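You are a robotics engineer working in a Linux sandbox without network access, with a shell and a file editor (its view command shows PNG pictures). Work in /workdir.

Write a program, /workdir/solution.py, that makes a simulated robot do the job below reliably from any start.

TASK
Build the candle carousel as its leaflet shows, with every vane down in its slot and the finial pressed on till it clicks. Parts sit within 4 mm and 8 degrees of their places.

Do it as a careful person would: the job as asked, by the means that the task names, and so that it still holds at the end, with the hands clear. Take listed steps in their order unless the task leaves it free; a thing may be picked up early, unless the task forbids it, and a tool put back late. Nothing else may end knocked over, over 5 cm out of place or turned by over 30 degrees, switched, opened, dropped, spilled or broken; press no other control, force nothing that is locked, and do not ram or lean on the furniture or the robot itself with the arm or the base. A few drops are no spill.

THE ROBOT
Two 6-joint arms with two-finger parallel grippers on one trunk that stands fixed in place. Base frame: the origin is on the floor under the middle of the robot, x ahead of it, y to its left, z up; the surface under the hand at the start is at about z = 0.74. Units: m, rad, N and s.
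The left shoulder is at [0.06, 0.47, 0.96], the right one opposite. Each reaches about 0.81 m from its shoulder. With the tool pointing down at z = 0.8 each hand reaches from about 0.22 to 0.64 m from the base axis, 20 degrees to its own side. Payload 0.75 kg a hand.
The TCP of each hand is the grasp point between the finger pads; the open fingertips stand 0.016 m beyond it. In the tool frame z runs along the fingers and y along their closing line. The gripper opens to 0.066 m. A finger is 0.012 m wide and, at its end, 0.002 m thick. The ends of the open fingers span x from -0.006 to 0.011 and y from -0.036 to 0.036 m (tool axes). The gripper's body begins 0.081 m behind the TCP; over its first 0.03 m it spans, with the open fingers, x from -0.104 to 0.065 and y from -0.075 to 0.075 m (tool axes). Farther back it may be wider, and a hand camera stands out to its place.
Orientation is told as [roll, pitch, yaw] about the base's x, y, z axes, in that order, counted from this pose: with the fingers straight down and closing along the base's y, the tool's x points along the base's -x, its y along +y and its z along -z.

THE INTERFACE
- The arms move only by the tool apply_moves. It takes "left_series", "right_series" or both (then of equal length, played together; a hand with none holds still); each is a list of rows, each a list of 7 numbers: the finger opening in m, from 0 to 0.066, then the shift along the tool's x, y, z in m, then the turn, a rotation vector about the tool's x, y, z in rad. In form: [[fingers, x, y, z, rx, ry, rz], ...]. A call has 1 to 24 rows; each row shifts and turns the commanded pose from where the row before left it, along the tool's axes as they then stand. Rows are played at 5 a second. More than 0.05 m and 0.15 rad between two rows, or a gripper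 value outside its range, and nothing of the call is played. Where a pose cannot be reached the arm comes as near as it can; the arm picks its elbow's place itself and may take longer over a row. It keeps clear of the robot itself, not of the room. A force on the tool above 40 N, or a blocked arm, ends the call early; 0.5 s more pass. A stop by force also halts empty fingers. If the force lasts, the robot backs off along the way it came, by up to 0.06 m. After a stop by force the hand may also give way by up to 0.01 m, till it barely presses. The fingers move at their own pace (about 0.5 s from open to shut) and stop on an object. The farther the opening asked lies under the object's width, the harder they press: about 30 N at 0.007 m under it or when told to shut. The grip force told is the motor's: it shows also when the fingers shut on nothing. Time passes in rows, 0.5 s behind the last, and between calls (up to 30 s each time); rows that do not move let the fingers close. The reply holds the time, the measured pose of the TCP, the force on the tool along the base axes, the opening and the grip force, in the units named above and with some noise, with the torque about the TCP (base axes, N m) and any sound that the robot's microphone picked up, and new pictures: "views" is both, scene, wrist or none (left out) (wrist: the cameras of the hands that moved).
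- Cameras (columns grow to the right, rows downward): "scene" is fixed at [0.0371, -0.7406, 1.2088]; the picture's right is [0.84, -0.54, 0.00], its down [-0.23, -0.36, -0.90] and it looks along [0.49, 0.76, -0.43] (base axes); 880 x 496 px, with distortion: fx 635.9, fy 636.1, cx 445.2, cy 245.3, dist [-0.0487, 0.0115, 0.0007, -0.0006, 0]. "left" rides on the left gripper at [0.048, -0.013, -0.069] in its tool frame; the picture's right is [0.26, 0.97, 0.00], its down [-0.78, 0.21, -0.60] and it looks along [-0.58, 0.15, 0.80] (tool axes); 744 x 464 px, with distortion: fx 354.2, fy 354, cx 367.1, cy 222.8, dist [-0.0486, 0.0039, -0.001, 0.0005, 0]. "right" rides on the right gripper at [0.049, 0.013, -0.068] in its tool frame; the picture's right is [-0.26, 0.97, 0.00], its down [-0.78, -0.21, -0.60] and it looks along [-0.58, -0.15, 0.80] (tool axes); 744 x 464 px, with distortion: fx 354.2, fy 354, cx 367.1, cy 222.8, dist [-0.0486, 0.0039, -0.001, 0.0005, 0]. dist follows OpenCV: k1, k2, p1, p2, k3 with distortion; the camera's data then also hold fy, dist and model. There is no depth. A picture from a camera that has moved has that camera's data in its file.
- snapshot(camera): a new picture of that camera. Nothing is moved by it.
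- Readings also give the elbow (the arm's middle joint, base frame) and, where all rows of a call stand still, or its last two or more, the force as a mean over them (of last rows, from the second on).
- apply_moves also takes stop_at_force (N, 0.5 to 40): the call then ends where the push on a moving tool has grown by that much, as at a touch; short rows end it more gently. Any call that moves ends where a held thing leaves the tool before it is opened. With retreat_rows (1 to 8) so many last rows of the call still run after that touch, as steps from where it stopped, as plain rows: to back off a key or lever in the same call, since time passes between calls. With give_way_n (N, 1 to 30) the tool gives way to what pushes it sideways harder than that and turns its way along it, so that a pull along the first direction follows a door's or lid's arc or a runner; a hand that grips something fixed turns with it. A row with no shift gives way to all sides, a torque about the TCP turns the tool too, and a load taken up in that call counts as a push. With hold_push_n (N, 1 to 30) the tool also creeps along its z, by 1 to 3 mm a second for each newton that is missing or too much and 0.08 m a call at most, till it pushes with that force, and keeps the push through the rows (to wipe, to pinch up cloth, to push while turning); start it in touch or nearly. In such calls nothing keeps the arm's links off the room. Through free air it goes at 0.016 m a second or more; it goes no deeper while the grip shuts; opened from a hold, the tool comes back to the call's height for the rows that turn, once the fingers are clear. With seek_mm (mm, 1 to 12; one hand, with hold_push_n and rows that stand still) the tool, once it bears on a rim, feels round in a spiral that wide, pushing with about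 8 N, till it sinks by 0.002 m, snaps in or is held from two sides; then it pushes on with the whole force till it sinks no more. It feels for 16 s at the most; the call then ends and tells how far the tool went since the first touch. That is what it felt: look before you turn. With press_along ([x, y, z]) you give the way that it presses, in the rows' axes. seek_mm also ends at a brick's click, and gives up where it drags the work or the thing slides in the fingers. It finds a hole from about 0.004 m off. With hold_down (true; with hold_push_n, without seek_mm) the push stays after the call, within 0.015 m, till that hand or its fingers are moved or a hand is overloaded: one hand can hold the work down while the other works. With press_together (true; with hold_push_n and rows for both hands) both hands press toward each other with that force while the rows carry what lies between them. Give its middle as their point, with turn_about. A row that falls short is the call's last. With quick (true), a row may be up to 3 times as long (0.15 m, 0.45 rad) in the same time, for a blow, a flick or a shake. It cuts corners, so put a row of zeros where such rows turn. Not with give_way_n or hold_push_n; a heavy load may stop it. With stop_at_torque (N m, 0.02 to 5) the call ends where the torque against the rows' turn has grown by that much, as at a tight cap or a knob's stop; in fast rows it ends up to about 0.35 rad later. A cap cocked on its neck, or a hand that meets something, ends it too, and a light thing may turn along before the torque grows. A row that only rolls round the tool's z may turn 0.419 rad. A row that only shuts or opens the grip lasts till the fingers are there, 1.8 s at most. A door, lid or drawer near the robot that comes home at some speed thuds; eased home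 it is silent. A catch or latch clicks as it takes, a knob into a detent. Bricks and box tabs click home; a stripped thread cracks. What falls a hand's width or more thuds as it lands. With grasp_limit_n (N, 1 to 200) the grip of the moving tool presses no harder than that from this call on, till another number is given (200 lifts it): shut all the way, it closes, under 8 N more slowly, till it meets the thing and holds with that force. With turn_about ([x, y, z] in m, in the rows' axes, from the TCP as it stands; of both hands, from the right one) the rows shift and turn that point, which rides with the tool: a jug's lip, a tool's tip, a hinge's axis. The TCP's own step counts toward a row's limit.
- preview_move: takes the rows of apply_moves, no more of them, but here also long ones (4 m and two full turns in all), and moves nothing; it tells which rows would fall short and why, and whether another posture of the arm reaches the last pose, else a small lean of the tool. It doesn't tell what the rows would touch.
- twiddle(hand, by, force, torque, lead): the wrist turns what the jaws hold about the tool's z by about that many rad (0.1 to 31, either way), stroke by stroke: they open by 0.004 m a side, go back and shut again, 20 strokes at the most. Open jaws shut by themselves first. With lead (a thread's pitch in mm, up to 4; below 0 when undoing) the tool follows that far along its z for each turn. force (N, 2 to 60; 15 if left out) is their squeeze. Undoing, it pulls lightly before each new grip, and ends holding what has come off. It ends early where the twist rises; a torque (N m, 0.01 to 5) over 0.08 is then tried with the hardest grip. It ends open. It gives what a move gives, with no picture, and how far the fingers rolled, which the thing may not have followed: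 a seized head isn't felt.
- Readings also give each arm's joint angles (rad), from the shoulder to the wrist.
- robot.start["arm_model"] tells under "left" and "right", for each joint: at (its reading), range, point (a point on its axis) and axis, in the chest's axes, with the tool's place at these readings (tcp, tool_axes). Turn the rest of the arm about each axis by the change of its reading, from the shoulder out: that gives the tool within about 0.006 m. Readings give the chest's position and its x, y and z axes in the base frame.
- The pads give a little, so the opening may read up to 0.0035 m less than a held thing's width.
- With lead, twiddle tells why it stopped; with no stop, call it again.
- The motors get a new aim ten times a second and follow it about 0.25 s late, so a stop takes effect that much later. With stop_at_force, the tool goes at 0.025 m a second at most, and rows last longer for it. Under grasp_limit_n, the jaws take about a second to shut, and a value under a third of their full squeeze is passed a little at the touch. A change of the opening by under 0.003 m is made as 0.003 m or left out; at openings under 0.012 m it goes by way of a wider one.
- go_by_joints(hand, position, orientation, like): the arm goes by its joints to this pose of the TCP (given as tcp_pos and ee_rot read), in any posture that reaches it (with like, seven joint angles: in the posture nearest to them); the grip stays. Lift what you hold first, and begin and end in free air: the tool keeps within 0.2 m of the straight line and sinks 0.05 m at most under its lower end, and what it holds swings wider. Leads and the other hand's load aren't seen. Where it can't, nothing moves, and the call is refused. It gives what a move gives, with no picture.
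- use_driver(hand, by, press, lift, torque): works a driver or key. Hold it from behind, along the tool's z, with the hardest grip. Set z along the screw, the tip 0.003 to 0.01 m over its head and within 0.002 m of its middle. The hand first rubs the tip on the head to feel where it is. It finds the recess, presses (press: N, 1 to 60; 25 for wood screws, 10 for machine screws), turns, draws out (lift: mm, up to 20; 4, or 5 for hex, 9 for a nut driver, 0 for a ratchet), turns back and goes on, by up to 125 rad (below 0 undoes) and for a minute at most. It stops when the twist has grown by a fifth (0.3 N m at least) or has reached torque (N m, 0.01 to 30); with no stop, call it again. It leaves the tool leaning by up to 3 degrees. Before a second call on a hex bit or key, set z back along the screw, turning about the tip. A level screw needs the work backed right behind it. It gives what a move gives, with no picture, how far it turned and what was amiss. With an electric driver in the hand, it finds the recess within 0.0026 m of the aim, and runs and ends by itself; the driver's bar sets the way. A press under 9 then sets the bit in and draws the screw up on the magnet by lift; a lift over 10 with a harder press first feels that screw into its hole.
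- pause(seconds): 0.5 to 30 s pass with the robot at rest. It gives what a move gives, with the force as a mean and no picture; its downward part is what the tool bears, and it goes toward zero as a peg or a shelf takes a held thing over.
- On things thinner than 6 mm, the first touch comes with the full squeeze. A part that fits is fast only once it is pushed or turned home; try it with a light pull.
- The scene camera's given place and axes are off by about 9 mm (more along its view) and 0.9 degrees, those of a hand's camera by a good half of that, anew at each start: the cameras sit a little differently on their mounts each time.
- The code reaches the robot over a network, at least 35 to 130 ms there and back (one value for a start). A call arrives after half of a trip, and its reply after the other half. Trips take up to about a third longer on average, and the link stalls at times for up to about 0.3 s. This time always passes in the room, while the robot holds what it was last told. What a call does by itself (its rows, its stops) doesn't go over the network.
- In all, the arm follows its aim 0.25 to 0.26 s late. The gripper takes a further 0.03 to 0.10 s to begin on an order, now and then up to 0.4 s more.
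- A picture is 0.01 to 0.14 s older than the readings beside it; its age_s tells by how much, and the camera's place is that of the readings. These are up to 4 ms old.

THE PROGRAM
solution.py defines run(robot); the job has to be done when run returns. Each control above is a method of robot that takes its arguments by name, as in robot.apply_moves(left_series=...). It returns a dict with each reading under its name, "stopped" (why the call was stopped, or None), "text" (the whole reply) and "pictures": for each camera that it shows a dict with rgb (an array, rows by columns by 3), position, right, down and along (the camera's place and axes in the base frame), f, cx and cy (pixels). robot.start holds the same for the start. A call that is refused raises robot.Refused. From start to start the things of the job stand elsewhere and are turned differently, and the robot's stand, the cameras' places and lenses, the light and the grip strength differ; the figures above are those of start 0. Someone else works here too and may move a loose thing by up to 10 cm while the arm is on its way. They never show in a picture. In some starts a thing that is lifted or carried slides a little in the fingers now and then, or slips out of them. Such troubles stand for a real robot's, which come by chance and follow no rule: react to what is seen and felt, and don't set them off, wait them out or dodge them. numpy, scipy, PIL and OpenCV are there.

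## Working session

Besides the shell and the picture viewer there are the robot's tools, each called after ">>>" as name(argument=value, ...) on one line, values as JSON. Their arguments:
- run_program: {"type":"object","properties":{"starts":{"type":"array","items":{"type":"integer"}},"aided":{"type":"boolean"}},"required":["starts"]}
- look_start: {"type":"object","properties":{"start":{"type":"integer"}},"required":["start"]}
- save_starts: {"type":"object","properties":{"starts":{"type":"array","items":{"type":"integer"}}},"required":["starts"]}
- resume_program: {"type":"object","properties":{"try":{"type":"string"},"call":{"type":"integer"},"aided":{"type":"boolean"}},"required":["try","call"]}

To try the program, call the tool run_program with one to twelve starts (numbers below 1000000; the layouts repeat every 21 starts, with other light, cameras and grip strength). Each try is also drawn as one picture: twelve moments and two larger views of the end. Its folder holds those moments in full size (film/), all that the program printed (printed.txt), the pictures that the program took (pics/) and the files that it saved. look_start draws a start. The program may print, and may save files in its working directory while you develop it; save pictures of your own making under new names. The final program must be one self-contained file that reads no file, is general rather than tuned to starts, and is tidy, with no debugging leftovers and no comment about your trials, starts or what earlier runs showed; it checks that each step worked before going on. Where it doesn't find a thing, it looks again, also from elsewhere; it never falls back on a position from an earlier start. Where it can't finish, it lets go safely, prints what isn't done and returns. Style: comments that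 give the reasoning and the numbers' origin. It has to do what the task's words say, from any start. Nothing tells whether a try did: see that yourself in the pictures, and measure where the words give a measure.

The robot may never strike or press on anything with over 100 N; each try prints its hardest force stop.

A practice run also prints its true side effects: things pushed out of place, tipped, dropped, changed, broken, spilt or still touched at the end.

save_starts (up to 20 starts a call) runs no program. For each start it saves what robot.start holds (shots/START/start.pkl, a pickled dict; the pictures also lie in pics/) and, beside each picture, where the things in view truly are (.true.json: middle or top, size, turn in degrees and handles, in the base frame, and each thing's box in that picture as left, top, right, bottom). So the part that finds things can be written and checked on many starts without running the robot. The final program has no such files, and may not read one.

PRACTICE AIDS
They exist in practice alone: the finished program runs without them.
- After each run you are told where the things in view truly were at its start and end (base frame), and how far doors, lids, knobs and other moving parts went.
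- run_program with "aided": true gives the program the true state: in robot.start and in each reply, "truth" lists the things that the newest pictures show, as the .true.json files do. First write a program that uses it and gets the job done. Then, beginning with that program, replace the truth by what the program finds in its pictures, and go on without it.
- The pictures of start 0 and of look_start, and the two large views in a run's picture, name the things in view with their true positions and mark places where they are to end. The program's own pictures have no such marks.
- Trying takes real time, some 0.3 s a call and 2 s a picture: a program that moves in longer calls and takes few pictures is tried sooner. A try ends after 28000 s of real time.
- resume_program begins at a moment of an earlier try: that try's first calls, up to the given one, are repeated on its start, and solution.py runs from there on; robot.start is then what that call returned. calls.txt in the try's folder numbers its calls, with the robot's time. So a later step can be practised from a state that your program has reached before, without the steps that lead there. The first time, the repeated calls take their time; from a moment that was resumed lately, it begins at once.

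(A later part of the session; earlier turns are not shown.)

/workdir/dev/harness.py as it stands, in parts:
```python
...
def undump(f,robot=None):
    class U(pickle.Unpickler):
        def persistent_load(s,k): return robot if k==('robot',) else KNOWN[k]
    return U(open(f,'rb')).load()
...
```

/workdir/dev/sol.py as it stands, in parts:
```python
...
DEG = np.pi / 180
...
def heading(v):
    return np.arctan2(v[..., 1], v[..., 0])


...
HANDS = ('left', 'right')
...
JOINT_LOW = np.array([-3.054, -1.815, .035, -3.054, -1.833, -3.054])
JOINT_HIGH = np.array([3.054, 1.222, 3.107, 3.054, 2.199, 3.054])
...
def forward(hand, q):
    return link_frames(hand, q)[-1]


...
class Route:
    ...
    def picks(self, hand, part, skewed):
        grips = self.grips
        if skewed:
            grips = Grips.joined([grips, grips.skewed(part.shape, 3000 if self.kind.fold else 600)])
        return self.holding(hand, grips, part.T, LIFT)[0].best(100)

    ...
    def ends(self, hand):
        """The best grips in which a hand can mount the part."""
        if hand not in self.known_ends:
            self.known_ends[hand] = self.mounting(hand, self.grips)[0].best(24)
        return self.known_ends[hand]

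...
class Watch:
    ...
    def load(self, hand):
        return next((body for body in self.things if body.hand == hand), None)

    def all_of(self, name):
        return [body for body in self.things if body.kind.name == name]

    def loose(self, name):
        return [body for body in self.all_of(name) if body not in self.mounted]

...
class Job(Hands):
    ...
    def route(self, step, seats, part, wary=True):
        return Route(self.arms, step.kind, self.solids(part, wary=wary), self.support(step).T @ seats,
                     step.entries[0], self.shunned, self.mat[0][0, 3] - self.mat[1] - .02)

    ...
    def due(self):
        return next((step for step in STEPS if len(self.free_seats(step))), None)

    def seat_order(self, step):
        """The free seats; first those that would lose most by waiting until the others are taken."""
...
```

View /workdir/v/a.png

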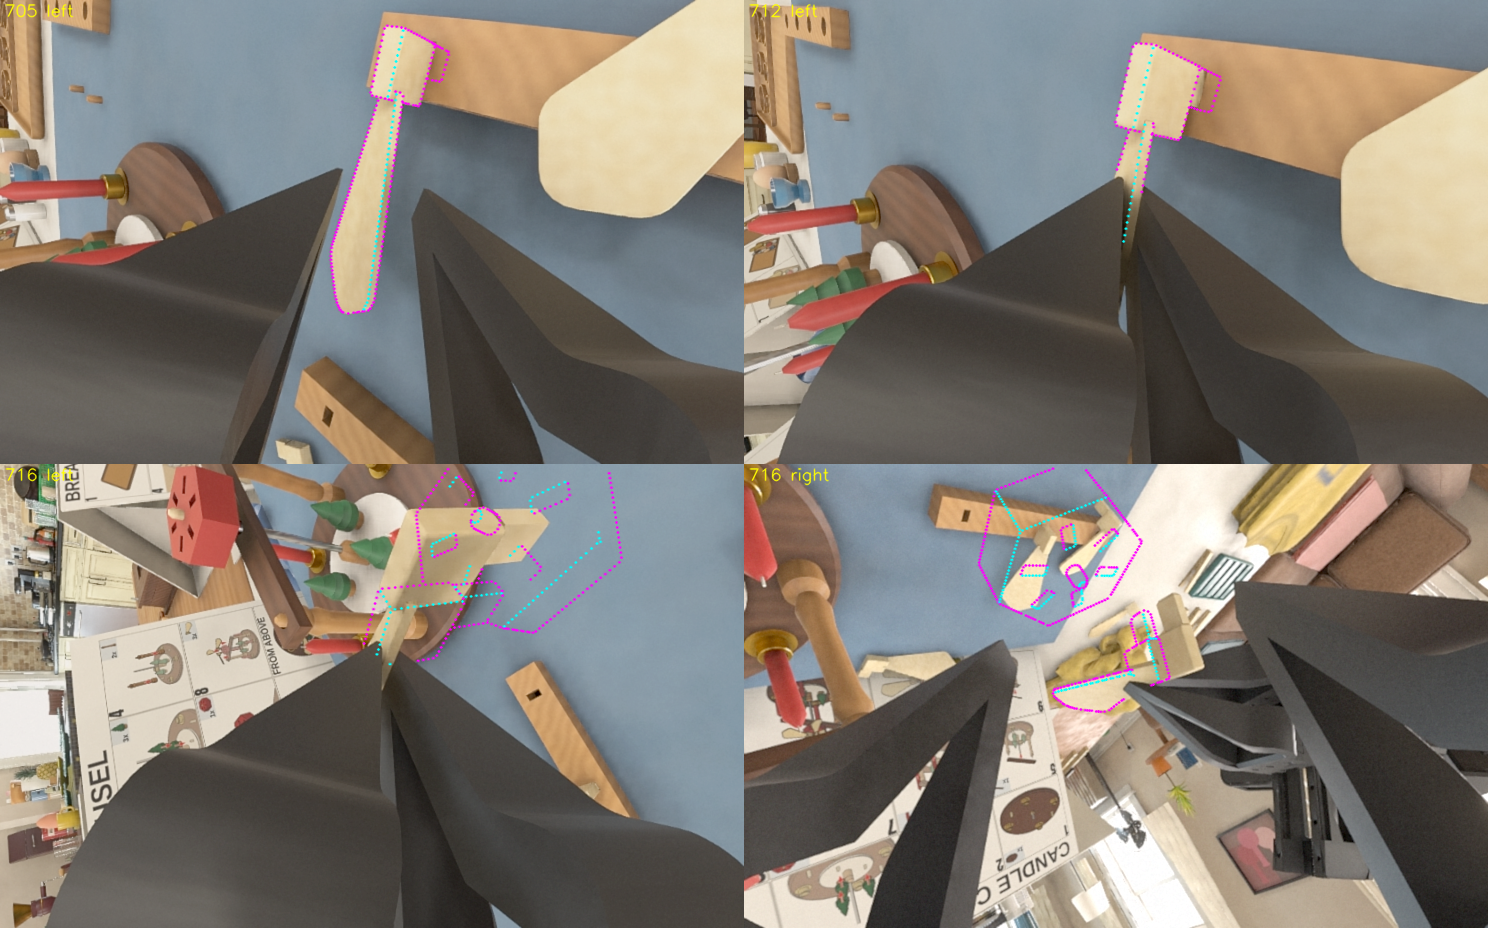

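```bash
cd /workdir && ls runs/024_start16/film; cat src/56_kinds.py; grep -n "detect" runs/024_start16/log.txt | head -2 | cut -c1-600; cat dev/t_all.py
```

```text
00_0s.png
01_60s.png
02_102s.png
03_205s.png
04_326s.png
05_461s.png
06_719s.png
07_939s.png
08_1155s.png
09_1432s.png
10_1675s.png
11_2040s.png
def turned(height, axis, *degrees, x=0.):
    """Turns about an axis through a point at that height (mm) in a part."""
    centre = shift([x * MM, 0, height * MM])
    return list(centre @ turn(axis, np.array(degrees) * DEG) @ inv(centre))


# A vane may lie rolled any way round its blade, and with either end first.
VANE_LIKES = [flip @ roll for flip in turned(11.9, 2, 0, 180, x=41) for roll in turned(11.9, 0, *range(0, 360, 30))][1:]
KINDS = {kind.name: kind for kind in (
    Kind('base', BASE, 1, 2, turned(0, 2, 90), fixed=True),
    Kind('post', POST, 2, 0, turned(70, 0, 180)),
    Kind('taper', TAPER, 4, 0, turned(36, 0, 180)),
    Kind('taper rack', TAPER_RACK, 1, 2, fixed=True),
    Kind('vane rack', VANE_RACK, 2, 2, fixed=True),
    Kind('platter', PLATTER, 1, 3, turned(0, 2, 30, 60, 90)),
    Kind('hub', HUB, 1, 6, turned(11, 2, 30) + turned(11, 0, 180)),
    Kind('beam', BEAM, 1, 2, turned(5, 1, 90)),
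    Kind('tree', TREE, 3, 0, turned(28, 0, 180)),
    Kind('finial', FINIAL, 1, 0, turned(22, 0, 180)),
    Kind('vane', VANE, 6, 1, VANE_LIKES))}
1:  44  113  detect 20 base 0.91 post 0.89 post 0.80 tape 0.83 tape 0.82 tape 0.81 tape 0.78 tape 0.87 vane 0.79 vane 0.72 plat 0.91 hub 0.94 beam 0.89 tree 0.74 tree 0.67 tree 0.67 fini 0.92 vane 0.97 vane 0.97 vane 0.96 vane 0.94 vane 0.92 vane 0.92 missing []
66: 158  394  detect 8 tree 0.74 [ 422.8 -130.3  746.8] up 1.00 missing []
from harness import *
from tools import overlay,sheet
run,n=sys.argv[1],int(sys.argv[2])
views,things,P,least=undump('/workdir/runs/%s/d_%04d.pkl'%(run,n))
c=np.array(list(map(float,sys.argv[3:6])))*MM
print([(b.kind.name[:6],(b.middle*1e3).round().astype(int).tolist(),round(float(b.match),2)) for b in things if b.kind.name[:4] in ('vane','fini')])
V=sorted(views,key=lambda v:-(v.contains(v.project(c+circle(130,0,n=12)*MM),0).mean()-.5*abs(norm(v.T[:3,3]-c)-.28)))[:4]
sheet([overlay(v,[b for b in things if not b.hand],{},1,box=[0,0,744,464]) for v in V],2)
```

View /workdir/runs/024_start16/film.png

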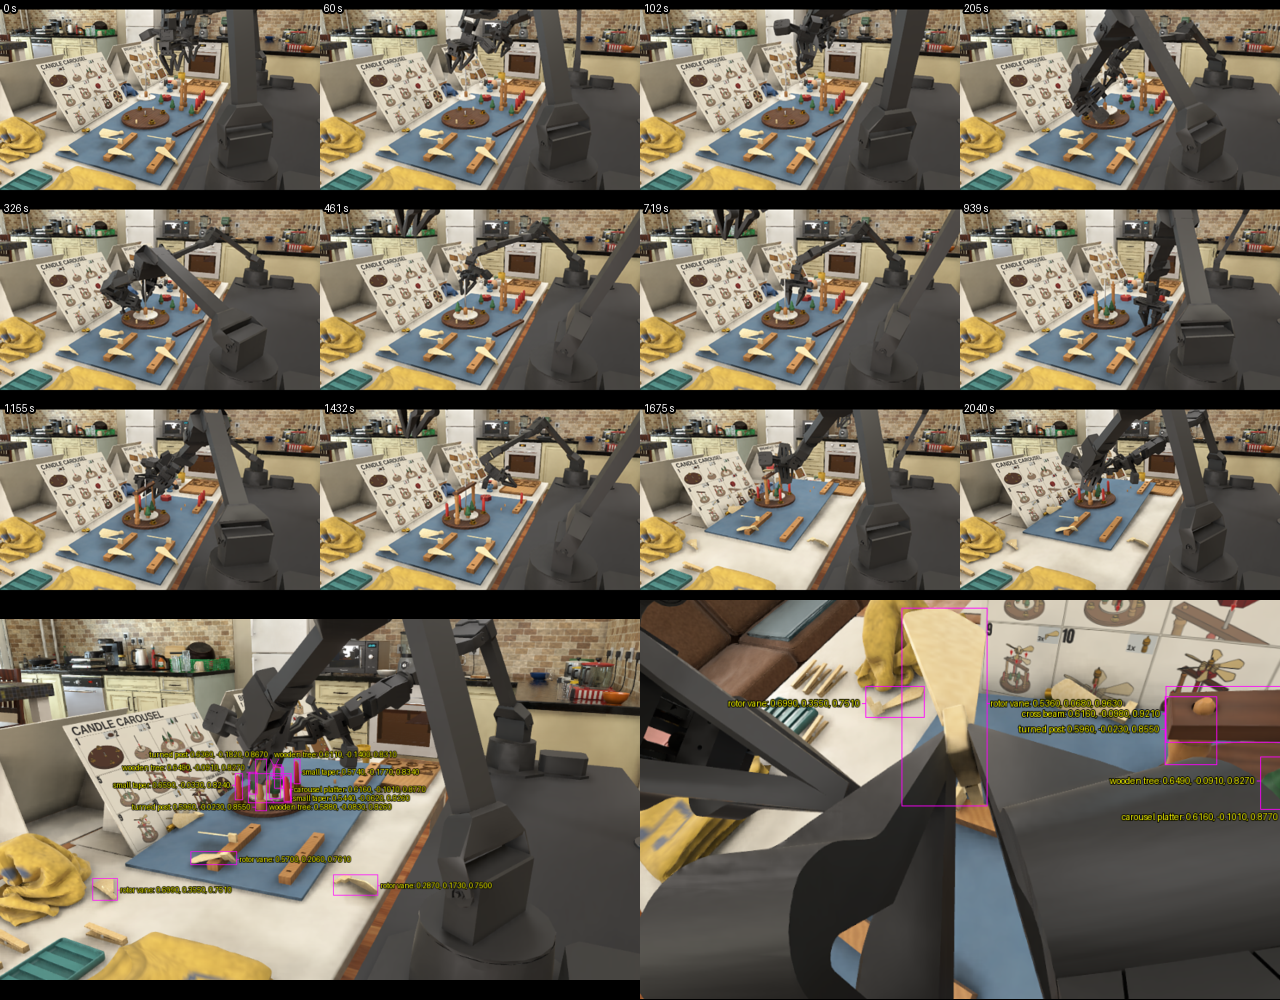

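```bash
cd /workdir && awk '$1>=700 && $1<=1100' runs/024_start18/log.txt | grep -v "fit \|detect\|forget" | cut -c1-200 | head -90
```

```text
 700 1464    straight r [ 0.2  0.7 -1.2] F [11.6  6.4 -0.6] o 13.2
 702 1464  mounted vane [-0.2 -0.8  0.8 -4.9  2.9 -2.7] 0.87
 702 1464  pick vane left [295.1 349.1 765.4] up [-0. -0.  1.] w 2.2 cost 2.0 tilt 55 skew 15 at [32.5  0.8 12.3]
 705 1479    fingers l 20.7->20.4 0.0
 713 1506    settle l 4 3.69 [ 1.5 -0.9  3.2]
 714 1510    straight l [9.5 3.9 6.5] F [9.8 5.9 9.2] o 20.4
 720 1526    settle l 6 10.46 [5.9 3.1 8.1]
 721 1527    fingers l 20.7->20.4 0.0
 723 1531    straight l [ 0.7  1.  -0.3] F [ 1.3  0.5 -1.7] o 20.4
 723 1531   TROUBLE the fingers did not get the vane ['bring', 'pick', 'grasp']
 743 1581  pick vane left [294.6 349.4 765. ] up [-0.  0.  1.] w 2.2 cost 2.5 tilt 55 skew 14 at [68.3  0.9 12.4]
 744 1595    fingers l 20.3->20.4 0.1
 750 1613    settle l 3 3.04 [1.1 0.1 2.8]
 751 1616    straight l [10.8 12.3 11.5] F [ 2.6 15.4 21.5] o 20.4
 757 1635    settle l 6 16.13 [ 9.2  6.6 11.5]
 758 1636    fingers l 20.4->20.4 0.1
 760 1639    straight l [-1.1  0.7 -0.4] F [-0.1  0.2 -1.5] o 20.4
 760 1639   TROUBLE the fingers did not get the vane ['bring', 'pick', 'grasp']
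 780 1686  pick vane left [294.7 349.3 765.1] up [-0.  0.  1.] w 2.2 cost 2.7 tilt 52 skew 20 at [50.5  0.8 12.3]
 781 1697    fingers l 23.3->23.2 0.0
 785 1716    straight l [6.3 4.3 4.5] F [7.8 5.4 8.4] o 23.2
 791 1731    settle l 6 7.29 [3.8 3.5 5.2]
 792 1732    fingers l 23.3->23.2 0.0
 794 1735    straight l [ 0.5  0.5 -0. ] F [ 6.3  1.5 -3.1] o 23.2
 794 1735   TROUBLE the fingers did not get the vane ['bring', 'pick', 'grasp']
 814 1796  pick vane left [297.  350.3 764.7] up [-0.   0.1  1. ] w 2.2 cost 3.2 tilt 55 skew 18 at [68.6  0.7 12.3]
 817 1817    fingers l 22.3->23.2 0.1
 821 1826    straight l [14.2  7.2 13. ] F [ 6.2  8.  18.2] o 23.2
 830 1848    settle l 9 14.44 [10.3  2.   9.9]
 831 1849    fingers l 23.2->23.2 0.0
 833 1853    straight l [0.1 0.1 0.4] F [ 0.2  0.3 -0.4] o 23.2
 833 1853   TROUBLE the fingers did not get the vane ['bring', 'pick', 'grasp']
 853 1912  pick vane left [296.9 350.4 765. ] up [-0.  0.  1.] w 2.2 cost 3.6 tilt 56 skew 22 at [50.6  0.7 12.3]
 856 1933    fingers l 24.4->23.2 0.1
 861 1950    settle l 3 3.65 [1.2 0.6 3.4]
 862 1953    ! apply_moves stopped in row 13 (left hand): the force on the tool passed its limit at 40 N (the readings are from after the stop); the commanded pose is now the measured one []
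 862 1953   TROUBLE stopped in row 13 (left hand): the force on the tool passed its limit at 40 N (the readings are from after the stop); the commanded pose is now the measured one ['bring', 'pick', '
 885 2022  pick vane left [296.7 350.2 764.8] up [0. 0. 1.] w 2.2 cost 3.7 tilt 55 skew 9 at [32.5  0.8 12.3]
 888 2044    fingers l 17.7->18.8 2.2
 897 2068    settle l 5 12.94 [ 5.2 -3.9 11.2]
 899 2072    ! apply_moves stopped in row 9 (left hand): the force on the tool passed its limit at 46 N (the readings are from after the stop); the commanded pose is now the measured one []
 899 2072   TROUBLE stopped in row 9 (left hand): the force on the tool passed its limit at 46 N (the readings are from after the stop); the commanded pose is now the measured one ['bring', 'pick', 'g
 920 2134  pick vane left [295.8 348.9 765.7] up [-0. -0.  1.] w 2.2 cost 4.2 tilt 54 skew 17 at [50.3  0.9 12.4]
 924 2155    fingers l 22.1->22.4 0.1
 930 2172    settle l 3 3.19 [0.9 0.1 3. ]
 931 2174    ! apply_moves stopped in row 9 (left hand): the force on the tool passed its limit at 44 N (the readings are from after the stop); the commanded pose is now the measured one []
 931 2174   TROUBLE stopped in row 9 (left hand): the force on the tool passed its limit at 44 N (the readings are from after the stop); the commanded pose is now the measured one ['bring', 'pick', 'g
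 952 2223  pick vane left [293.5 348.4 765.1] up [-0.  -0.1  1. ] w 2.2 cost 5.0 tilt 55 skew 14 at [68.4  0.8 12.3]
 953 2233    fingers l 20.2->19.2 0.0
 960 2260    settle l 3 2.50 [ 1.4 -0.9  1.9]
 961 2263    straight l [14.6 13.9 12. ] F [10.2 15.  18.9] o 19.2
 970 2284    settle l 9 20.12 [11.   8.3 14.7]
 971 2285    fingers l 20.2->19.2 0.1
 973 2289    straight l [-0.2  1.2 -0.6] F [ 1.1 -0.8 -1.1] o 19.2
 973 2289   TROUBLE the fingers did not get the vane ['bring', 'pick', 'grasp']
 994 2338  pick vane left [293.6 348.  765.1] up [-0.   0.1  1. ] w 2.2 cost 4.8 tilt 55 skew 12 at [32.6  0.7 12.3]
 995 2348    fingers l 19.5->19.2 0.0
1001 2375    straight l [ 9.3 -1.5  7.8] F [12.6 -1.6 12.9] o 19.2
1007 2393    settle l 6 10.60 [ 5.6 -2.2  8.7]
1008 2394    fingers l 19.6->19.6 1.9
1010 2397    straight l [ 0.9  1.1 -0.2] F [ 3.2  0.1 -2. ] o 19.2
1010 2397   TROUBLE the fingers did not get the vane ['bring', 'pick', 'grasp']
1035 2470  pick vane left [295.5 348.1 765.7] up [-0.   0.1  1. ] w 2.2 cost 3.8 tilt 53 skew 19 at [50.7  0.6 12.2]
1038 2488    fingers l 23.1->23.2 0.0
1042 2501    straight l [-1.   0.2  0. ] F [-2.6 -0.6 -0.4] o 23.2
1044 2504    settle l 2 0.53 [-0.1 -0.3  0.4]
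1045 2505    fingers l 0.0->7.2 31.5
1046 2506    fingers l 23.1->23.2 0.0
1047 2509    straight l [-1.2  1.3 -1.4] F [-2.6  0.6 -2. ] o 23.2
1047 2509   TROUBLE the fingers did not get the vane ['bring', 'pick', 'grasp']
1066 2550  pick vane left [293.3 347.8 764.3] up [0. 0. 1.] w 2.2 cost 5.1 tilt 50 skew 24 at [32.7  0.6 12.2]
1067 2560    fingers l 25.7->26.0 0.1
1072 2571    straight l [-0.1  0.2 -1.4] F [10.3 -0.9 -5.1] o 26.0
1073 2573    settle l 1 0.39 [ 0.2 -0.1 -0.3]
1074 2574    fingers l 0.0->11.2 30.7
1075 2576    fingers l 25.7->25.2 0.0
1076 2578    straight l [0.5 0.7 0.4] F [-0.8 -0.6 -1.9] o 25.2
1076 2578   TROUBLE the fingers did not get the vane ['bring', 'pick', 'grasp']
1095 2624  pick vane left [414.5 260.8 761.9] up [-0.1 -0.4  0.9] w 6.2 cost 0.1 tilt 31 skew 0 at [ 2.4  0.  10. ]
1096 2636    fingers l 14.2->14.4 0.1
```

```bash
cd /workdir && awk '$1>=690 && $1<=865' runs/024_start20/log.txt | grep -v "fit \|detect\|forget" | cut -c1-200 | head -50; echo; awk '$1>=1825' runs/024_start17/log.txt | grep -v "fit \|detect\|forget" | cut -c1-200 | head -40
```

```text
 691 1429    fingers l 26.4->26.8 0.0
 697 1442    straight l [-0.6 -0.3 -1.7] F [ 6.  -1.7 -2.1] o 26.8
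 702 1452    settle l 5 0.96 [ 0.4 -0.4  0.8]
 703 1453    fingers l 0.0->5.9 32.9
 704 1454    fingers l 26.4->26.0 0.1
 705 1457    straight l [ 1.  -0.1  1.1] F [-17.3   2.4   0.1] o 26.0
 705 1457   TROUBLE the fingers did not get the vane ['bring', 'pick', 'grasp']
 726 1506  pick vane left [459.4 229.9 765.7] up [-0.  0.  1.] w 2.2 cost 3.3 tilt 41 skew 27 at [32.5  0.8 12.3]
 727 1514    fingers l 27.4->26.0 0.1
 733 1529    straight l [ 0.9 -0.7  1.3] F [-1.7  1.  -1.7] o 26.0
 734 1531    settle l 1 0.72 [ 0.2  0.6 -0.1]
 735 1532    fingers l 0.0->9.5 32.9
 736 1533    fingers l 27.4->27.5 0.1
 737 1536    straight l [ 0.3 -0.2  0.6] F [16.6 -3.8 -0.7] o 27.5
 737 1536   TROUBLE the fingers did not get the vane ['bring', 'pick', 'grasp']
 752 1568  pick vane left [459.4 230.  765.7] up [-0. -0.  1.] w 2.2 cost 4.5 tilt 40 skew 31 at [50.4  0.8 12.3]
 753 1577    fingers l 29.3->30.4 0.0
 759 1590    straight l [-0.  -0.7 -0.4] F [ 7.  -1.8 -2.6] o 30.4
 759 1590    settle l 0 0.79 [ 0.  -0.7 -0.4]
 760 1591    fingers l 0.0->9.0 33.5
 761 1592    fingers l 29.3->29.0 0.1
 762 1595    straight l [ 0.7 -0.8  1.4] F [15.6 -2.4 -2. ] o 29.0
 762 1595   TROUBLE the fingers did not get the vane ['bring', 'pick', 'grasp']
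 781 1639  pick vane left [459.4 229.8 766. ] up [-0.   0.1  1. ] w 2.2 cost 4.9 tilt 45 skew 24 at [32.5  0.8 12.3]
 782 1647    fingers l 25.6->25.1 0.1
 787 1658    straight l [ 1.3 -0.5  2.9] F [ 4.4 -0.3  0. ] o 25.1
 789 1662    settle l 2 0.56 [-0.   0.5 -0.2]
 790 1663    fingers l 0.0->5.1 33.2
 791 1664    fingers l 25.6->25.1 0.1
 792 1667    straight l [ 0.7  0.3 -0.3] F [-14.    2.   -1.3] o 25.1
 792 1667   TROUBLE the fingers did not get the vane ['bring', 'pick', 'grasp']
 812 1719  pick vane left [459.4 230.  765.4] up [-0.  0.  1.] w 2.2 cost 4.7 tilt 39 skew 25 at [68.3  0.9 12.4]
 813 1728    fingers l 25.9->25.1 0.1
 818 1737    straight l [-0.3 -0.5 -1. ] F [ 9.4 -1.6 -3.7] o 25.1
 819 1739    settle l 1 0.53 [0.  0.5 0.1]
 820 1740    fingers l 0.0->4.4 32.6
 821 1742    fingers l 25.9->26.4 0.2
 822 1744    straight l [ 0.2  0.1 -0.5] F [ 5.  -0.6 -2.4] o 26.4
 822 1744   TROUBLE the fingers did not get the vane ['bring', 'pick', 'grasp']
 842 1791  pick vane left [459.5 229.9 765.6] up [-0.  0.  1.] w 6.2 cost 0.5 tilt 2 skew 0 at [ 2.5  0.  12.5]
 843 1801    fingers l 14.2->14.3 0.1
 850 1815    settle l 2 0.50 [ 0.2 -0.1 -0.2]
 851 1818    straight l [0.8 0.  0.3] F [ 3.6 -1.4 -1.8] o 14.3
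 854 1823    settle l 3 0.64 [0.4 0.2 0.5]
 855 1824    fingers l 0.0->5.7 32.6
 856 1827    straight l [-0.   0.4 -0.8] F [ 1.2 -0.6 -2.3] o 5.7
 857 1827  handover left [425.  143.  872.3] w 2.2 at [32.4 -0.8 11.5]
 860 1836    fingers r 66.0->65.6 0.1
 865 1846    fingers r 19.0->18.7 0.1

1831 4570    settle l 4 3.20 [ 0.8 -1.1  2.9]
1832 4574    straight l [13.2  8.2 14.3] F [-4.2 10.8 23. ] o 17.8
1838 4592    settle l 6 19.74 [12.2  5.5 14.5]
1839 4594    fingers l 17.8->17.8 0.1
1841 4597    straight l [-0.6 -0.2  0.6] F [ 5.2 -1.1 -1.3] o 17.8
1841 4597   TROUBLE the fingers did not get the vane ['bring', 'pick', 'grasp']
1861 4653  pick vane left [305.2 250.5 763.8] up [-0.  0.  1.] w 2.2 cost 1.9 tilt 53 skew 14 at [32.5  0.8 12.3]
1864 4672    fingers l 20.1->20.7 0.1
1864 4672   TROUBLE there is no clear way for the left arm ['bring', 'pick', 'go']
1864 4672  pick vane left [305.2 250.5 763.8] up [-0.  0.  1.] w 2.2 cost 2.9 tilt 51 skew 18 at [68.6  0.7 12.3]
1865 4687    fingers l 22.2->20.7 0.0
1870 4699    straight l [-0.2 -0.6  0.7] F [-4.7  0.4 -0.8] o 20.7
1871 4701    settle l 1 0.25 [ 0.2 -0.   0.2]
1872 4702    fingers l 0.0->5.6 33.0
1873 4703    fingers l 22.2->22.6 0.1
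1874 4706    straight l [0.3 0.1 0.3] F [ 2.4 -1.3 -3. ] o 22.6
1874 4706   TROUBLE the fingers did not get the vane ['bring', 'pick', 'grasp']
1892 4748  pick vane left [305.2 249.7 764.1] up [-0.  0.  1.] w 2.2 cost 3.1 tilt 56 skew 20 at [50.5  0.8 12.3]
1893 4758    fingers l 23.7->22.6 0.0
1898 4780    settle l 1 1.23 [-0.7  0.1  1. ]
1899 4783    straight l [13.6  6.9 12.7] F [ 3.4  9.  17.8] o 22.6
1905 4802    settle l 6 18.67 [11.6  4.5 13.9]
1906 4803    fingers l 23.7->22.6 0.2
1908 4807    straight l [0.3 0.3 0.1] F [ 0.4 -1.7 -1.6] o 22.6
1908 4807   TROUBLE the fingers did not get the vane ['bring', 'pick', 'grasp']
1928 4872  pick vane left [304.8 249.6 762.6] up [-0.  0.  1.] w 2.2 cost 2.8 tilt 58 skew 13 at [50.6  0.7 12.3]
1931 4897    fingers l 19.7->19.2 0.1
1931 4897   TROUBLE there is no clear way for the left arm ['bring', 'pick', 'go']
1931 4897 Traceback (most recent call last):
  File "/workdir/dev/harness.py", line 43, in <lambda>
    orig=getattr(cls,name);setattr(cls,name,lambda self,*a,**k:f(orig,self,*a,**k))
                                                               ~^^^^^^^^^^^^^^^^^^
  File "/workdir/dev/harness.py", line 70, in _
    log(' pick',part.kind.name,hand,part.T[:3,3]*1e3,'up',part.T[2,:3],'w %.1f cost %.1f tilt %.0f skew %.0f'%(grip.width[0]*1e3,grip.cost[0],np.arccos(-T[2,2])/DEG,norm(between(grip.G[0],grip.open_at
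                                                                                                                                                                                                        
  File "/workdir/dev/sol.py", line 2203, in pick
    self.go(hand, q)
    ~~~~~~~^^^^^^^^^
  File "/workdir/dev/sol.py", line 1945, in go
    raise Trouble('there is no clear way for the %s arm' % hand)
```

```bash
cd /workdir && cat > /tmp/a.py <<'E'
from harness import *
import pickle
for run,ns in (('024_start18',(708,714,751,785,821,961,1001,1042,1072)),('024_start17',(1832,1870,1899))):
    M=pickle.load(open('/workdir/runs/%s/moves.pkl'%run,'rb'))
    for m in M:
        if m['n'] in ns:
            T=forward(m['h'],m['q']);print(run,m['n'],'q',np.round(m['q'],2).tolist(),'miss',np.round((m['q']-m['path'][-1])*1e3).tolist(),'p',T[:3,3]*1e3,'z',T[:3,2].round(2).tolist(),'x',T[:3,0].round(2).tolist())
print(JOINT_LOW,JOINT_HIGH)
E
./py /tmp/a.py; awk '$1>=702 && $1<=714' runs/024_start18/log.txt | cut -c1-200
```

```text
024_start18 708 q [0.08, 0.64, 1.92, -0.68, 1.34, 1.03] miss [-5.0, -1.0, -12.0, -3.0, 8.0, 11.0] p [358.3 371.4 791.9] z [-0.45, -0.65, -0.6] x [-0.85, 0.52, 0.08]
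024_start18 714 q [0.05, 0.64, 1.97, -0.72, 1.27, 1.03] miss [12.0, -19.0, -16.0, 3.0, 5.0, -7.0] p [351.8 360.5 781.2] z [-0.43, -0.65, -0.62] x [-0.86, 0.5, 0.08]
024_start18 751 q [0.16, 0.62, 2.01, -0.91, 1.18, 1.18] miss [33.0, -35.0, -10.0, 10.0, 7.0, -30.0] p [386.3 373.4 786.7] z [-0.19, -0.77, -0.61] x [-0.95, 0.31, -0.1]
024_start18 785 q [0.02, 0.68, 1.87, -0.65, 1.3, 0.58] miss [10.0, -12.0, -13.0, 9.0, 5.0, -14.0] p [367.1 360.1 778.1] z [-0.48, -0.59, -0.65] x [-0.88, 0.28, 0.38]
024_start18 821 q [0.02, 0.74, 1.71, -0.63, 1.44, 1.03] miss [21.0, -38.0, -17.0, 4.0, 1.0, -4.0] p [393.6 361.1 787.3] z [-0.52, -0.59, -0.62] x [-0.77, 0.64, 0.04]
024_start18 961 q [0.12, 0.66, 1.9, -0.8, 1.26, 0.86] miss [36.0, -39.0, -14.0, 10.0, -1.0, -25.0] p [390.8 373.1 785.8] z [-0.31, -0.72, -0.62] x [-0.95, 0.27, 0.15]
024_start18 1001 q [-0.02, 0.68, 1.88, -0.63, 1.35, 0.86] miss [-1.0, -21.0, -16.0, -7.0, 5.0, 0.0] p [351.3 350.4 782. ] z [-0.55, -0.56, -0.62] x [-0.81, 0.55, 0.22]
024_start18 1042 q [-0.09, 0.78, 1.71, -0.49, 1.48, 0.63] miss [-3.0, -0.0, 1.0, 5.0, 2.0, -4.0] p [358.8 348.7 772.7] z [-0.68, -0.41, -0.61] x [-0.72, 0.55, 0.43]
024_start18 1072 q [-0.13, 0.71, 1.8, -0.44, 1.4, 0.66] miss [-1.0, 4.0, -2.0, 2.0, -1.0, -3.0] p [341.9 346.8 773.2] z [-0.67, -0.34, -0.67] x [-0.7, 0.6, 0.4]
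024_start17 1832 q [-0.12, 0.63, 1.97, -1.11, 1.14, 0.95] miss [28.0, -40.0, -1.0, 0.0, 0.0, -8.0] p [389.1 266.4 794.7] z [-0.23, -0.79, -0.57] x [-0.96, 0.26, 0.03]
024_start17 1870 q [-0.28, 0.8, 1.59, -0.68, 1.44, 0.6] miss [-1.0, -3.0, 3.0, -3.0, -3.0, 2.0] p [379.4 249.2 782.5] z [-0.62, -0.47, -0.62] x [-0.75, 0.6, 0.3]
024_start17 1899 q [-0.18, 0.69, 1.83, -0.89, 1.29, 1.04] miss [25.0, -35.0, -10.0, 8.0, 2.0, -24.0] p [374.2 262.4 793.8] z [-0.46, -0.68, -0.58] x [-0.81, 0.58, -0.04]
[-3.1 -1.8  0.  -3.1 -1.8 -3.1] [3.1 1.2 3.1 3.1 2.2 3.1]
 702 1464    fit r 2 hub 0.90/162 [ 0.1  0.3 -0.1  2.5 -0.3 -0.1] [ 1.5 -0.2  0.9]
 702 1464    fit r 2 vane 0.86/232 d1.6 hub 0.93/162 d1.0 rel [  -9.1  -14.2   22.8    0.1    7.  -122.5] [0.3 0.4 0.1]
 702 1464    fit r 2 vane 0.87/231 d0.0 hub 0.92/162 d0.1 rel [  -9.1  -14.2   22.8    0.1    7.  -122.5] [0.3 0.4 0.2]
 702 1464  mounted vane [-0.2 -0.8  0.8 -4.9  2.9 -2.7] 0.87
 702 1464  pick vane left [295.1 349.1 765.4] up [-0. -0.  1.] w 2.2 cost 2.0 tilt 55 skew 15 at [32.5  0.8 12.3]
 705 1479    fingers l 20.7->20.4 0.0
 709 1495    fit l 1 vane 0.98/153 [-0.2 -0.4 -0.8  0.4 -0.  -0.1]
 709 1495    fit l 1 vane 0.98/153 [ 0.  0. -0. -0. -0. -0.]
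 713 1506    settle l 4 3.69 [ 1.5 -0.9  3.2]
 714 1510    straight l [9.5 3.9 6.5] F [9.8 5.9 9.2] o 20.4
```

```bash
cd /workdir && cat src/57_around.py; ./py dev/t_all.py 024_start17 1861 400 340 770
```

```text
# ---------------------------------------------------------------------------------------------
# What stands around the kit
# ---------------------------------------------------------------------------------------------

def block(x, y, z, T=np.eye(4)):
    """A box that is only there to be kept clear of (metres)."""
    return Body(Shape(Solid(WHITE, box(x, y, z) / MM, 50)), T)


def find_mat(views, base):
    """The blue rectangle on which the base stands: the pose of its top's middle, and half its sides."""
    xs, ys = np.arange(-.5, .5, 4 * MM), np.arange(-.7, .7, 4 * MM)
    P = base.T[:3, 3] + np.c_[(*grid(xs, ys), np.zeros(len(xs) * len(ys)))]
    blue, seen = np.zeros(len(P)), np.zeros(len(P))
    for view in views:
        uv = view.project(P)
        inside = view.contains(uv)
        colours = COLOUR_TABLE[colour_index(sample(view.smooth, uv[inside]))] / 255
        blue[inside] += colours[:, BLUE]
        seen[inside] += 1 - colours[:, BLACK]
    on_mat = (blue > .5 * seen + .3) | (norm(P - base.T[:3, 3]) < .13)
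    patches = ndimage.label(ndimage.binary_opening(on_mat.reshape(len(xs), -1), np.ones((5, 5))))[0]
    P = P[patches.ravel() == patches[len(xs) // 2, len(ys) // 2]]
    # The base stands square on the mat.
    T = pose(turn(2, wrap(heading(base.T[:3, 0]), np.pi)), base.T[:3, 3])
    low, high = np.percentile(apply(inv(T), P), (1, 99), axis=0)
    return T @ shift((low + high) / 2), *(high - low)[:2] / 1.96


def find_boards(cloud, table):
    """Flat things that lean on the table (the leaflets), as slabs round their features."""
    cloud, found = cloud[(abs(cloud[:, 2] - table - .17) < .15) & (norm(cloud[:, :2]) < 1.15)], []
    while len(cloud) > 15:
        a = DICE.choice(cloud, 4000)
        b, c = cloud[cKDTree(cloud).query(a, min(len(cloud), 120))[1][np.arange(len(a)), DICE.integers(
            1, min(len(cloud), 120), (2, len(a)))]]
        normals = unit(cross(b - a, c - a))
        near = (abs(cloud @ normals.T - (a * normals).sum(1)) < 2 * MM) & (abs(abs(normals[:, 2]) - .45) < .35)
        near &= cdist(cloud, a) < .3
        on = near[:, near.sum(0).argmax()]
        if on.sum() < 15:
            break
        for _ in range(4):
            middle = cloud[on].mean(0)
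            out = np.linalg.svd(cloud[on] - middle, full_matrices=False)[2][2]
            on = (abs((cloud - middle) @ out) < 2.5 * MM) & (norm(cloud - middle) < .3)
        out *= np.sign(out[2])
        side = unit(cross(EZ, out))
        T = pose(np.c_[side, cross(out, side), out], middle)
        P = apply(inv(T), cloud)
        low, high = np.percentile(P[on], (2, 98), axis=0)
        if out[2] < .8 and (high - low)[:2].min() > .05:
            # The print ends some 4 cm inside a board's edges.
            found.append(block((low[0] - .04, high[0] + .04), ((table - middle[2]) / T[2, 1], high[1] + .04), (-.01, 0), T))
        cloud = cloud[(abs(P[:, 2]) > .02) | (norm(P) > .3)]
    return found


def surroundings(mat, deep, wide, cloud):
    """What is known to be solid besides the kit, and where other things may lie unseen."""
    # The mat is 8 mm thick. The arms stand on a plate that ends 0.16 m ahead and 0.12 m above the table.
    # Mat and table count as 1 mm lower than they are, since a fingertip may brush them.
    solid = [block((-deep, deep), (-wide, wide), (-.02, -1 * MM), mat), block((-1, 1), (-1, 1), (-.2, -9 * MM), mat),
             block((-.3, .16), (-.7, .7), (.5, .86))]
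    solid += [block((-.1, .13), (y - .08, y + .08), (.8, 1.03)) for _, y, _ in SHOULDER.values()]
    # Cups, cloths and the like begin about 4 cm from the mat's sides and are up to 8 cm high.
    doubtful = [block((-deep, .6), (side * (wide + .04), side), (-.02, .075), mat) for side in (1, -1)]
    doubtful.append(block((deep + .09, .6), (-1, 1), (-.02, .075), mat))
    # The robot may refuse to come within 2 cm of its plate, since it goes by its own readings.
    doubtful.append(block((-.3, .18), (-.7, .7), (.8, .885)))
    return solid + find_boards(cloud, mat[2, 3] - 8 * MM), doubtful
[('vane r', [455, 181, 756], 0.89), ('vane r', [305, 180, 755], 0.74), ('finial', [576, 176, 755], 0.93), ('vane', [482, -12, 937], 0.67), ('vane', [444, -106, 937], 0.84), ('vane', [624, 204, 757], 0.94), ('vane', [544, -92, 938], 0.86), ('vane', [666, 66, 750], 0.85)]
```

View /workdir/v/a.png

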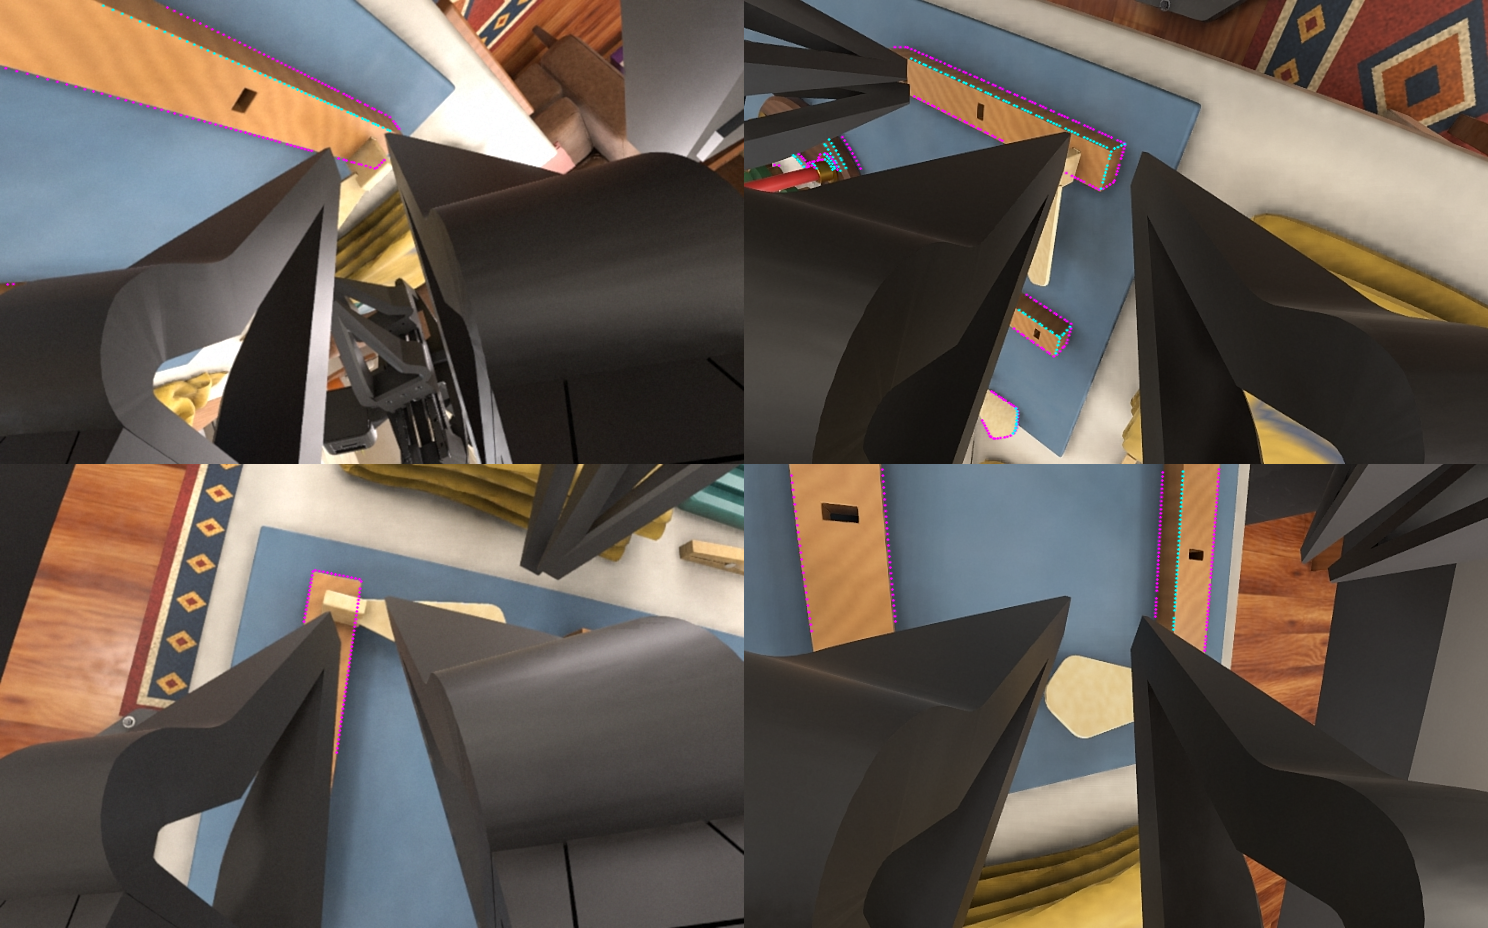

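```bash
cd /workdir && cat > dev/t_why.py <<'E'
from harness import *
import harness
def why(f):
    job=undump(f);step=job.due();print('==',f,step.kind.name,'base',job.base.T[:3,3]*1e3,'mat',job.mat[0][:3,3]*1e3,'load',[job.load(h) and job.load(h).kind.name for h in HANDS])
    order=job.seat_order(step)
    for part in job.loose(step.kind.name):
        if part.hand: continue
        print(' part',part.T[:3,3]*1e3,'mid',part.middle*1e3,'x',part.T[:3,0].round(2).tolist(),'up',part.T[2,:3].round(2).tolist())
        for wary in (True,False):
            r=job.route(step,order[0],part,wary)
            print('   wary',wary,{(h[0],sk):(len(p),round(float(p.cost.min(initial=99)),1)) for h in HANDS for sk in (False,True) for p in [r.picks(h,part,sk)]})
    for seats in order:
        r=job.route(step,seats,job.loose(step.kind.name)[0]);T=r.seats[0]
        print(' seat',T[:3,3]*1e3,'head %.0f'%(heading(T[:3,0])/DEG),{h[0]:(len(e),round(float(e.cost.min(initial=99)),1)) for h in HANDS for e in [r.ends(h)]})
    return job,step,order
if __name__=='__main__':
    for f in sys.argv[1:]: why('/workdir/runs/'+f)
E
./py dev/t_why.py 024_start13/tr_0972.pkl 024_start14/tr_0972.pkl 024_start15/tr_0925.pkl 024_start17/tr_1841.pkl 024_start19/tr_0499.pkl 024_start18/tr_1298.pkl
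```

```text
== /workdir/runs/024_start13/tr_0972.pkl vane base [486.4  73.4 749.5] mat [446.9  73.8 748.9] load [None, None]
 part [658.  107.4 745.4] mid [648.9  67.8 752.3] x [-0.32, -0.93, 0.17] up [0.17, -0.99, 0.01]
   wary True {('l', False): (0, 99.0), ('l', True): (0, 99.0), ('r', False): (0, 99.0), ('r', True): (0, 99.0)}
   wary False {('l', False): (0, 99.0), ('l', True): (0, 99.0), ('r', False): (0, 99.0), ('r', True): (0, 99.0)}
 seat [471.4  82.4 936.8] head 150 {'l': (24, 0.9), 'r': (24, 0.9)}
== /workdir/runs/024_start14/tr_0972.pkl vane base [434.2  28.2 746.8] mat [394.3  23.  747.3] load [None, None]
 part [197.1 362.7 748. ] mid [237.  372.2 752. ] x [0.99, 0.14, 0.05] up [0.05, -0.88, 0.47]
   wary True {('l', False): (0, 99.0), ('l', True): (0, 99.0), ('r', False): (0, 99.0), ('r', True): (0, 99.0)}
   wary False {('l', False): (0, 99.0), ('l', True): (0, 99.0), ('r', False): (0, 99.0), ('r', True): (0, 99.0)}
 seat [418.1  27.4 935.8] head -175 {'l': (24, 0.9), 'r': (24, 0.9)}
== /workdir/runs/024_start15/tr_0925.pkl vane base [486.7  32.8 744.2] mat [445.3  32.5 744.3] load [None, None]
 part [274.  350.2 757.9] mid [286.5 311.  759.9] x [0.25, -0.97, -0.03] up [-0.03, -0.59, 0.81]
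   wary True {('l', False): (0, 99.0), ('l', True): (0, 99.0), ('r', False): (0, 99.0), ('r', True): (0, 99.0)}
   wary False {('l', False): (0, 99.0), ('l', True): (0, 99.0), ('r', False): (0, 99.0), ('r', True): (0, 99.0)}
 seat [502.5  24.6 932.8] head -30 {'l': (0, 99.0), 'r': (1, 2.9)}
== /workdir/runs/024_start17/tr_1841.pkl vane base [490.2 -70.3 747. ] mat [450.3 -65.7 747.3] load [None, None]
 part [625.4 163.2 750.5] mid [622.9 203.9 756.8] x [0.04, 0.99, 0.14] up [0.14, -0.98, 0.12]
   wary True {('l', False): (0, 99.0), ('l', True): (0, 99.0), ('r', False): (0, 99.0), ('r', True): (0, 99.0)}
   wary False {('l', False): (0, 99.0), ('l', True): (15, 4.0), ('r', False): (0, 99.0), ('r', True): (0, 99.0)}
 part [678.6 104.3 742.4] mid [666.2  65.7 749.6] x [-0.4, -0.9, 0.17] up [0.17, -0.98, -0.0]
   wary True {('l', False): (0, 99.0), ('l', True): (0, 99.0), ('r', False): (0, 99.0), ('r', True): (0, 99.0)}
   wary False {('l', False): (0, 99.0), ('l', True): (0, 99.0), ('r', False): (0, 99.0), ('r', True): (0, 99.0)}
 seat [503.5 -59.1 934.5] head 38 {'l': (20, 0.9), 'r': (0, 99.0)}
 seat [492.6 -86.5 934.7] head -82 {'l': (0, 99.0), 'r': (24, 0.9)}
 seat [474.4 -63.4 934.6] head 158 {'l': (24, 0.9), 'r': (24, 0.9)}
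== /workdir/runs/024_start19/tr_0499.pkl taper base [535.9 126.3 746.9] mat [497.1 124.2 747.4] load [None, None]
 part [ 347.  -193.8  746.5] mid [ 347.  -193.8  782.5] x [0.82, 0.58, -0.0] up [-0.0, 0.0, 1.0]
   wary True {('l', False): (25, 0.0), ('l', True): (78, 0.0), ('r', False): (63, 0.0), ('r', True): (100, 0.0)}
   wary False {('l', False): (27, 0.0), ('l', True): (92, 0.0), ('r', False): (73, 0.0), ('r', True): (100, 0.0)}
 seat [594.6  66.3 765.1] head -1 {'l': (0, 99.0), 'r': (0, 99.0)}
== /workdir/runs/024_start18/tr_1298.pkl vane base [480.5  31.2 750.1] mat [443.4  27.8 749.3] load [None, None]
 part [500.5 412.9 759.5] mid [540.3 420.9 752.6] x [0.97, 0.25, -0.08] up [-0.08, 0.51, -0.86]
   wary True {('l', False): (0, 99.0), ('l', True): (0, 99.0), ('r', False): (0, 99.0), ('r', True): (0, 99.0)}
   wary False {('l', False): (19, 2.0), ('l', True): (43, 2.0), ('r', False): (0, 99.0), ('r', True): (0, 99.0)}
 seat [463.2  36.8 935.4] head 155 {'l': (24, 0.9), 'r': (24, 0.9)}
```

```bash
cd /workdir && cat > /tmp/a.py <<'E'
from harness import *
for s in range(10,21):
    f=sorted(glob.glob('/workdir/runs/024_start%d/ck_*.pkl'%s))[0];job=undump(f)
    print(s,'base',job.base.T[:2,3]*1e3,' | '.join('%d,%d,%d u%.1f'%(*(b.middle*1e3),b.T[2,2]) for b in job.all_of('vane')))
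E
./py /tmp/a.py; ls shots | tr '\n' ' '; python - <<'E'
import json,glob
for s in range(21):
    T={}
    for f in glob.glob('/workdir/shots/%d/pics/*.true.json'%s):
        d=json.load(open(f)); d=d if isinstance(d,list) else d.get('things',d)
        if s==0: print(str(d)[:600]);break
E
```

```text
10 base [441.3  80.2] 447,399,768 u1.0 | 297,399,768 u1.0 | 474,325,759 u0.1 | 475,270,759 u0.1 | 314,334,759 u0.2 | 331,294,759 u0.2
11 base [437.4 -71.9] 444,178,769 u1.0 | 295,248,768 u1.0 | 585,246,752 u0.6 | 336,165,759 u0.2 | 300,72,759 u0.0 | 567,125,759 u0.1
12 base [481.6 131. ] 321,291,757 u0.9 | 487,381,772 u1.0 | 337,381,770 u1.0 | 462,304,760 u1.0 | 361,441,761 u0.1 | 561,457,763 u0.2
13 base [486.9  74.1] 346,325,768 u1.0 | 464,274,759 u0.9 | 364,398,759 u0.1 | 263,113,749 u0.8 | 604,341,760 u0.1 | 649,67,751 u-0.0
14 base [434.4  28.9] 566,270,747 u0.7 | 291,279,766 u1.0 | 413,362,757 u0.9 | 400,288,758 u0.9 | 405,176,757 u0.0 | 236,372,753 u0.5
15 base [486.4  32.9] 463,220,754 u0.9 | 341,211,765 u1.0 | 286,310,760 u0.8 | 390,288,756 u0.0 | 575,247,753 u0.2 | 589,352,754 u0.1
16 base [488.9  30.2] 604,370,750 u0.8 | 344,208,766 u1.0 | 494,279,766 u1.0 | 541,213,757 u0.2 | 288,275,757 u0.9 | 423,331,759 u0.9
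17 base [490.5 -69.7] 464,126,757 u0.9 | 300,88,756 u0.7 | 623,203,756 u0.2 | 346,180,767 u1.0 | 346,250,767 u1.0 | 666,65,749 u-0.0
18 base [479.6  29.7] 336,209,768 u1.0 | 450,276,760 u0.9 | 336,349,768 u1.0 | 283,273,759 u0.9 | 577,216,759 u0.1 | 540,420,752 u-0.9
19 base [536.  126.2] 394,308,766 u1.0 | 546,446,765 u1.0 | 411,449,757 u0.1 | 544,306,765 u1.0 | 367,361,757 u0.9 | 545,376,765 u1.0
20 base [492.7 -20.1] 349,230,769 u1.0 | 499,159,769 u1.0 | 499,229,769 u1.0 | 532,312,760 u0.2 | 344,312,758 u1.0 | 318,134,760 u0.2
0 1 10 11 12 13 14 15 16 17 18 19 2 20 3 4 5 6 7 8 9 [{'name': 'carousel platter', 'centre': [0.608, -0.32, 0.83], 'size': [0.108, 0.108, 0.165], 'yaw': -90.0, 'tilt': 0, 'foot_top_z': [0.748, 0.913], 'box': [596, 229, 685, 376]}, {'name': 'wooden tree', 'centre': [0.75, -0.226, 0.75], 'size': [0.026, 0.026, 0.056], 'yaw': 83.0, 'tilt': 106, 'foot_top_z': [0.727, 0.773], 'box': [639, 279, 669, 297]}, {'name': 'wooden tree', 'centre': [0.708, -0.189, 0.768], 'size': [0.026, 0.026, 0.056], 'yaw': 179.0, 'tilt': 0, 'foot_top_z': [0.74, 0.796], 'box': [609, 257, 628, 293]}, {'name': 'wooden tree', 'centre': [0.617, -0.223, 0.776], 'size': [0.026, 0.
```

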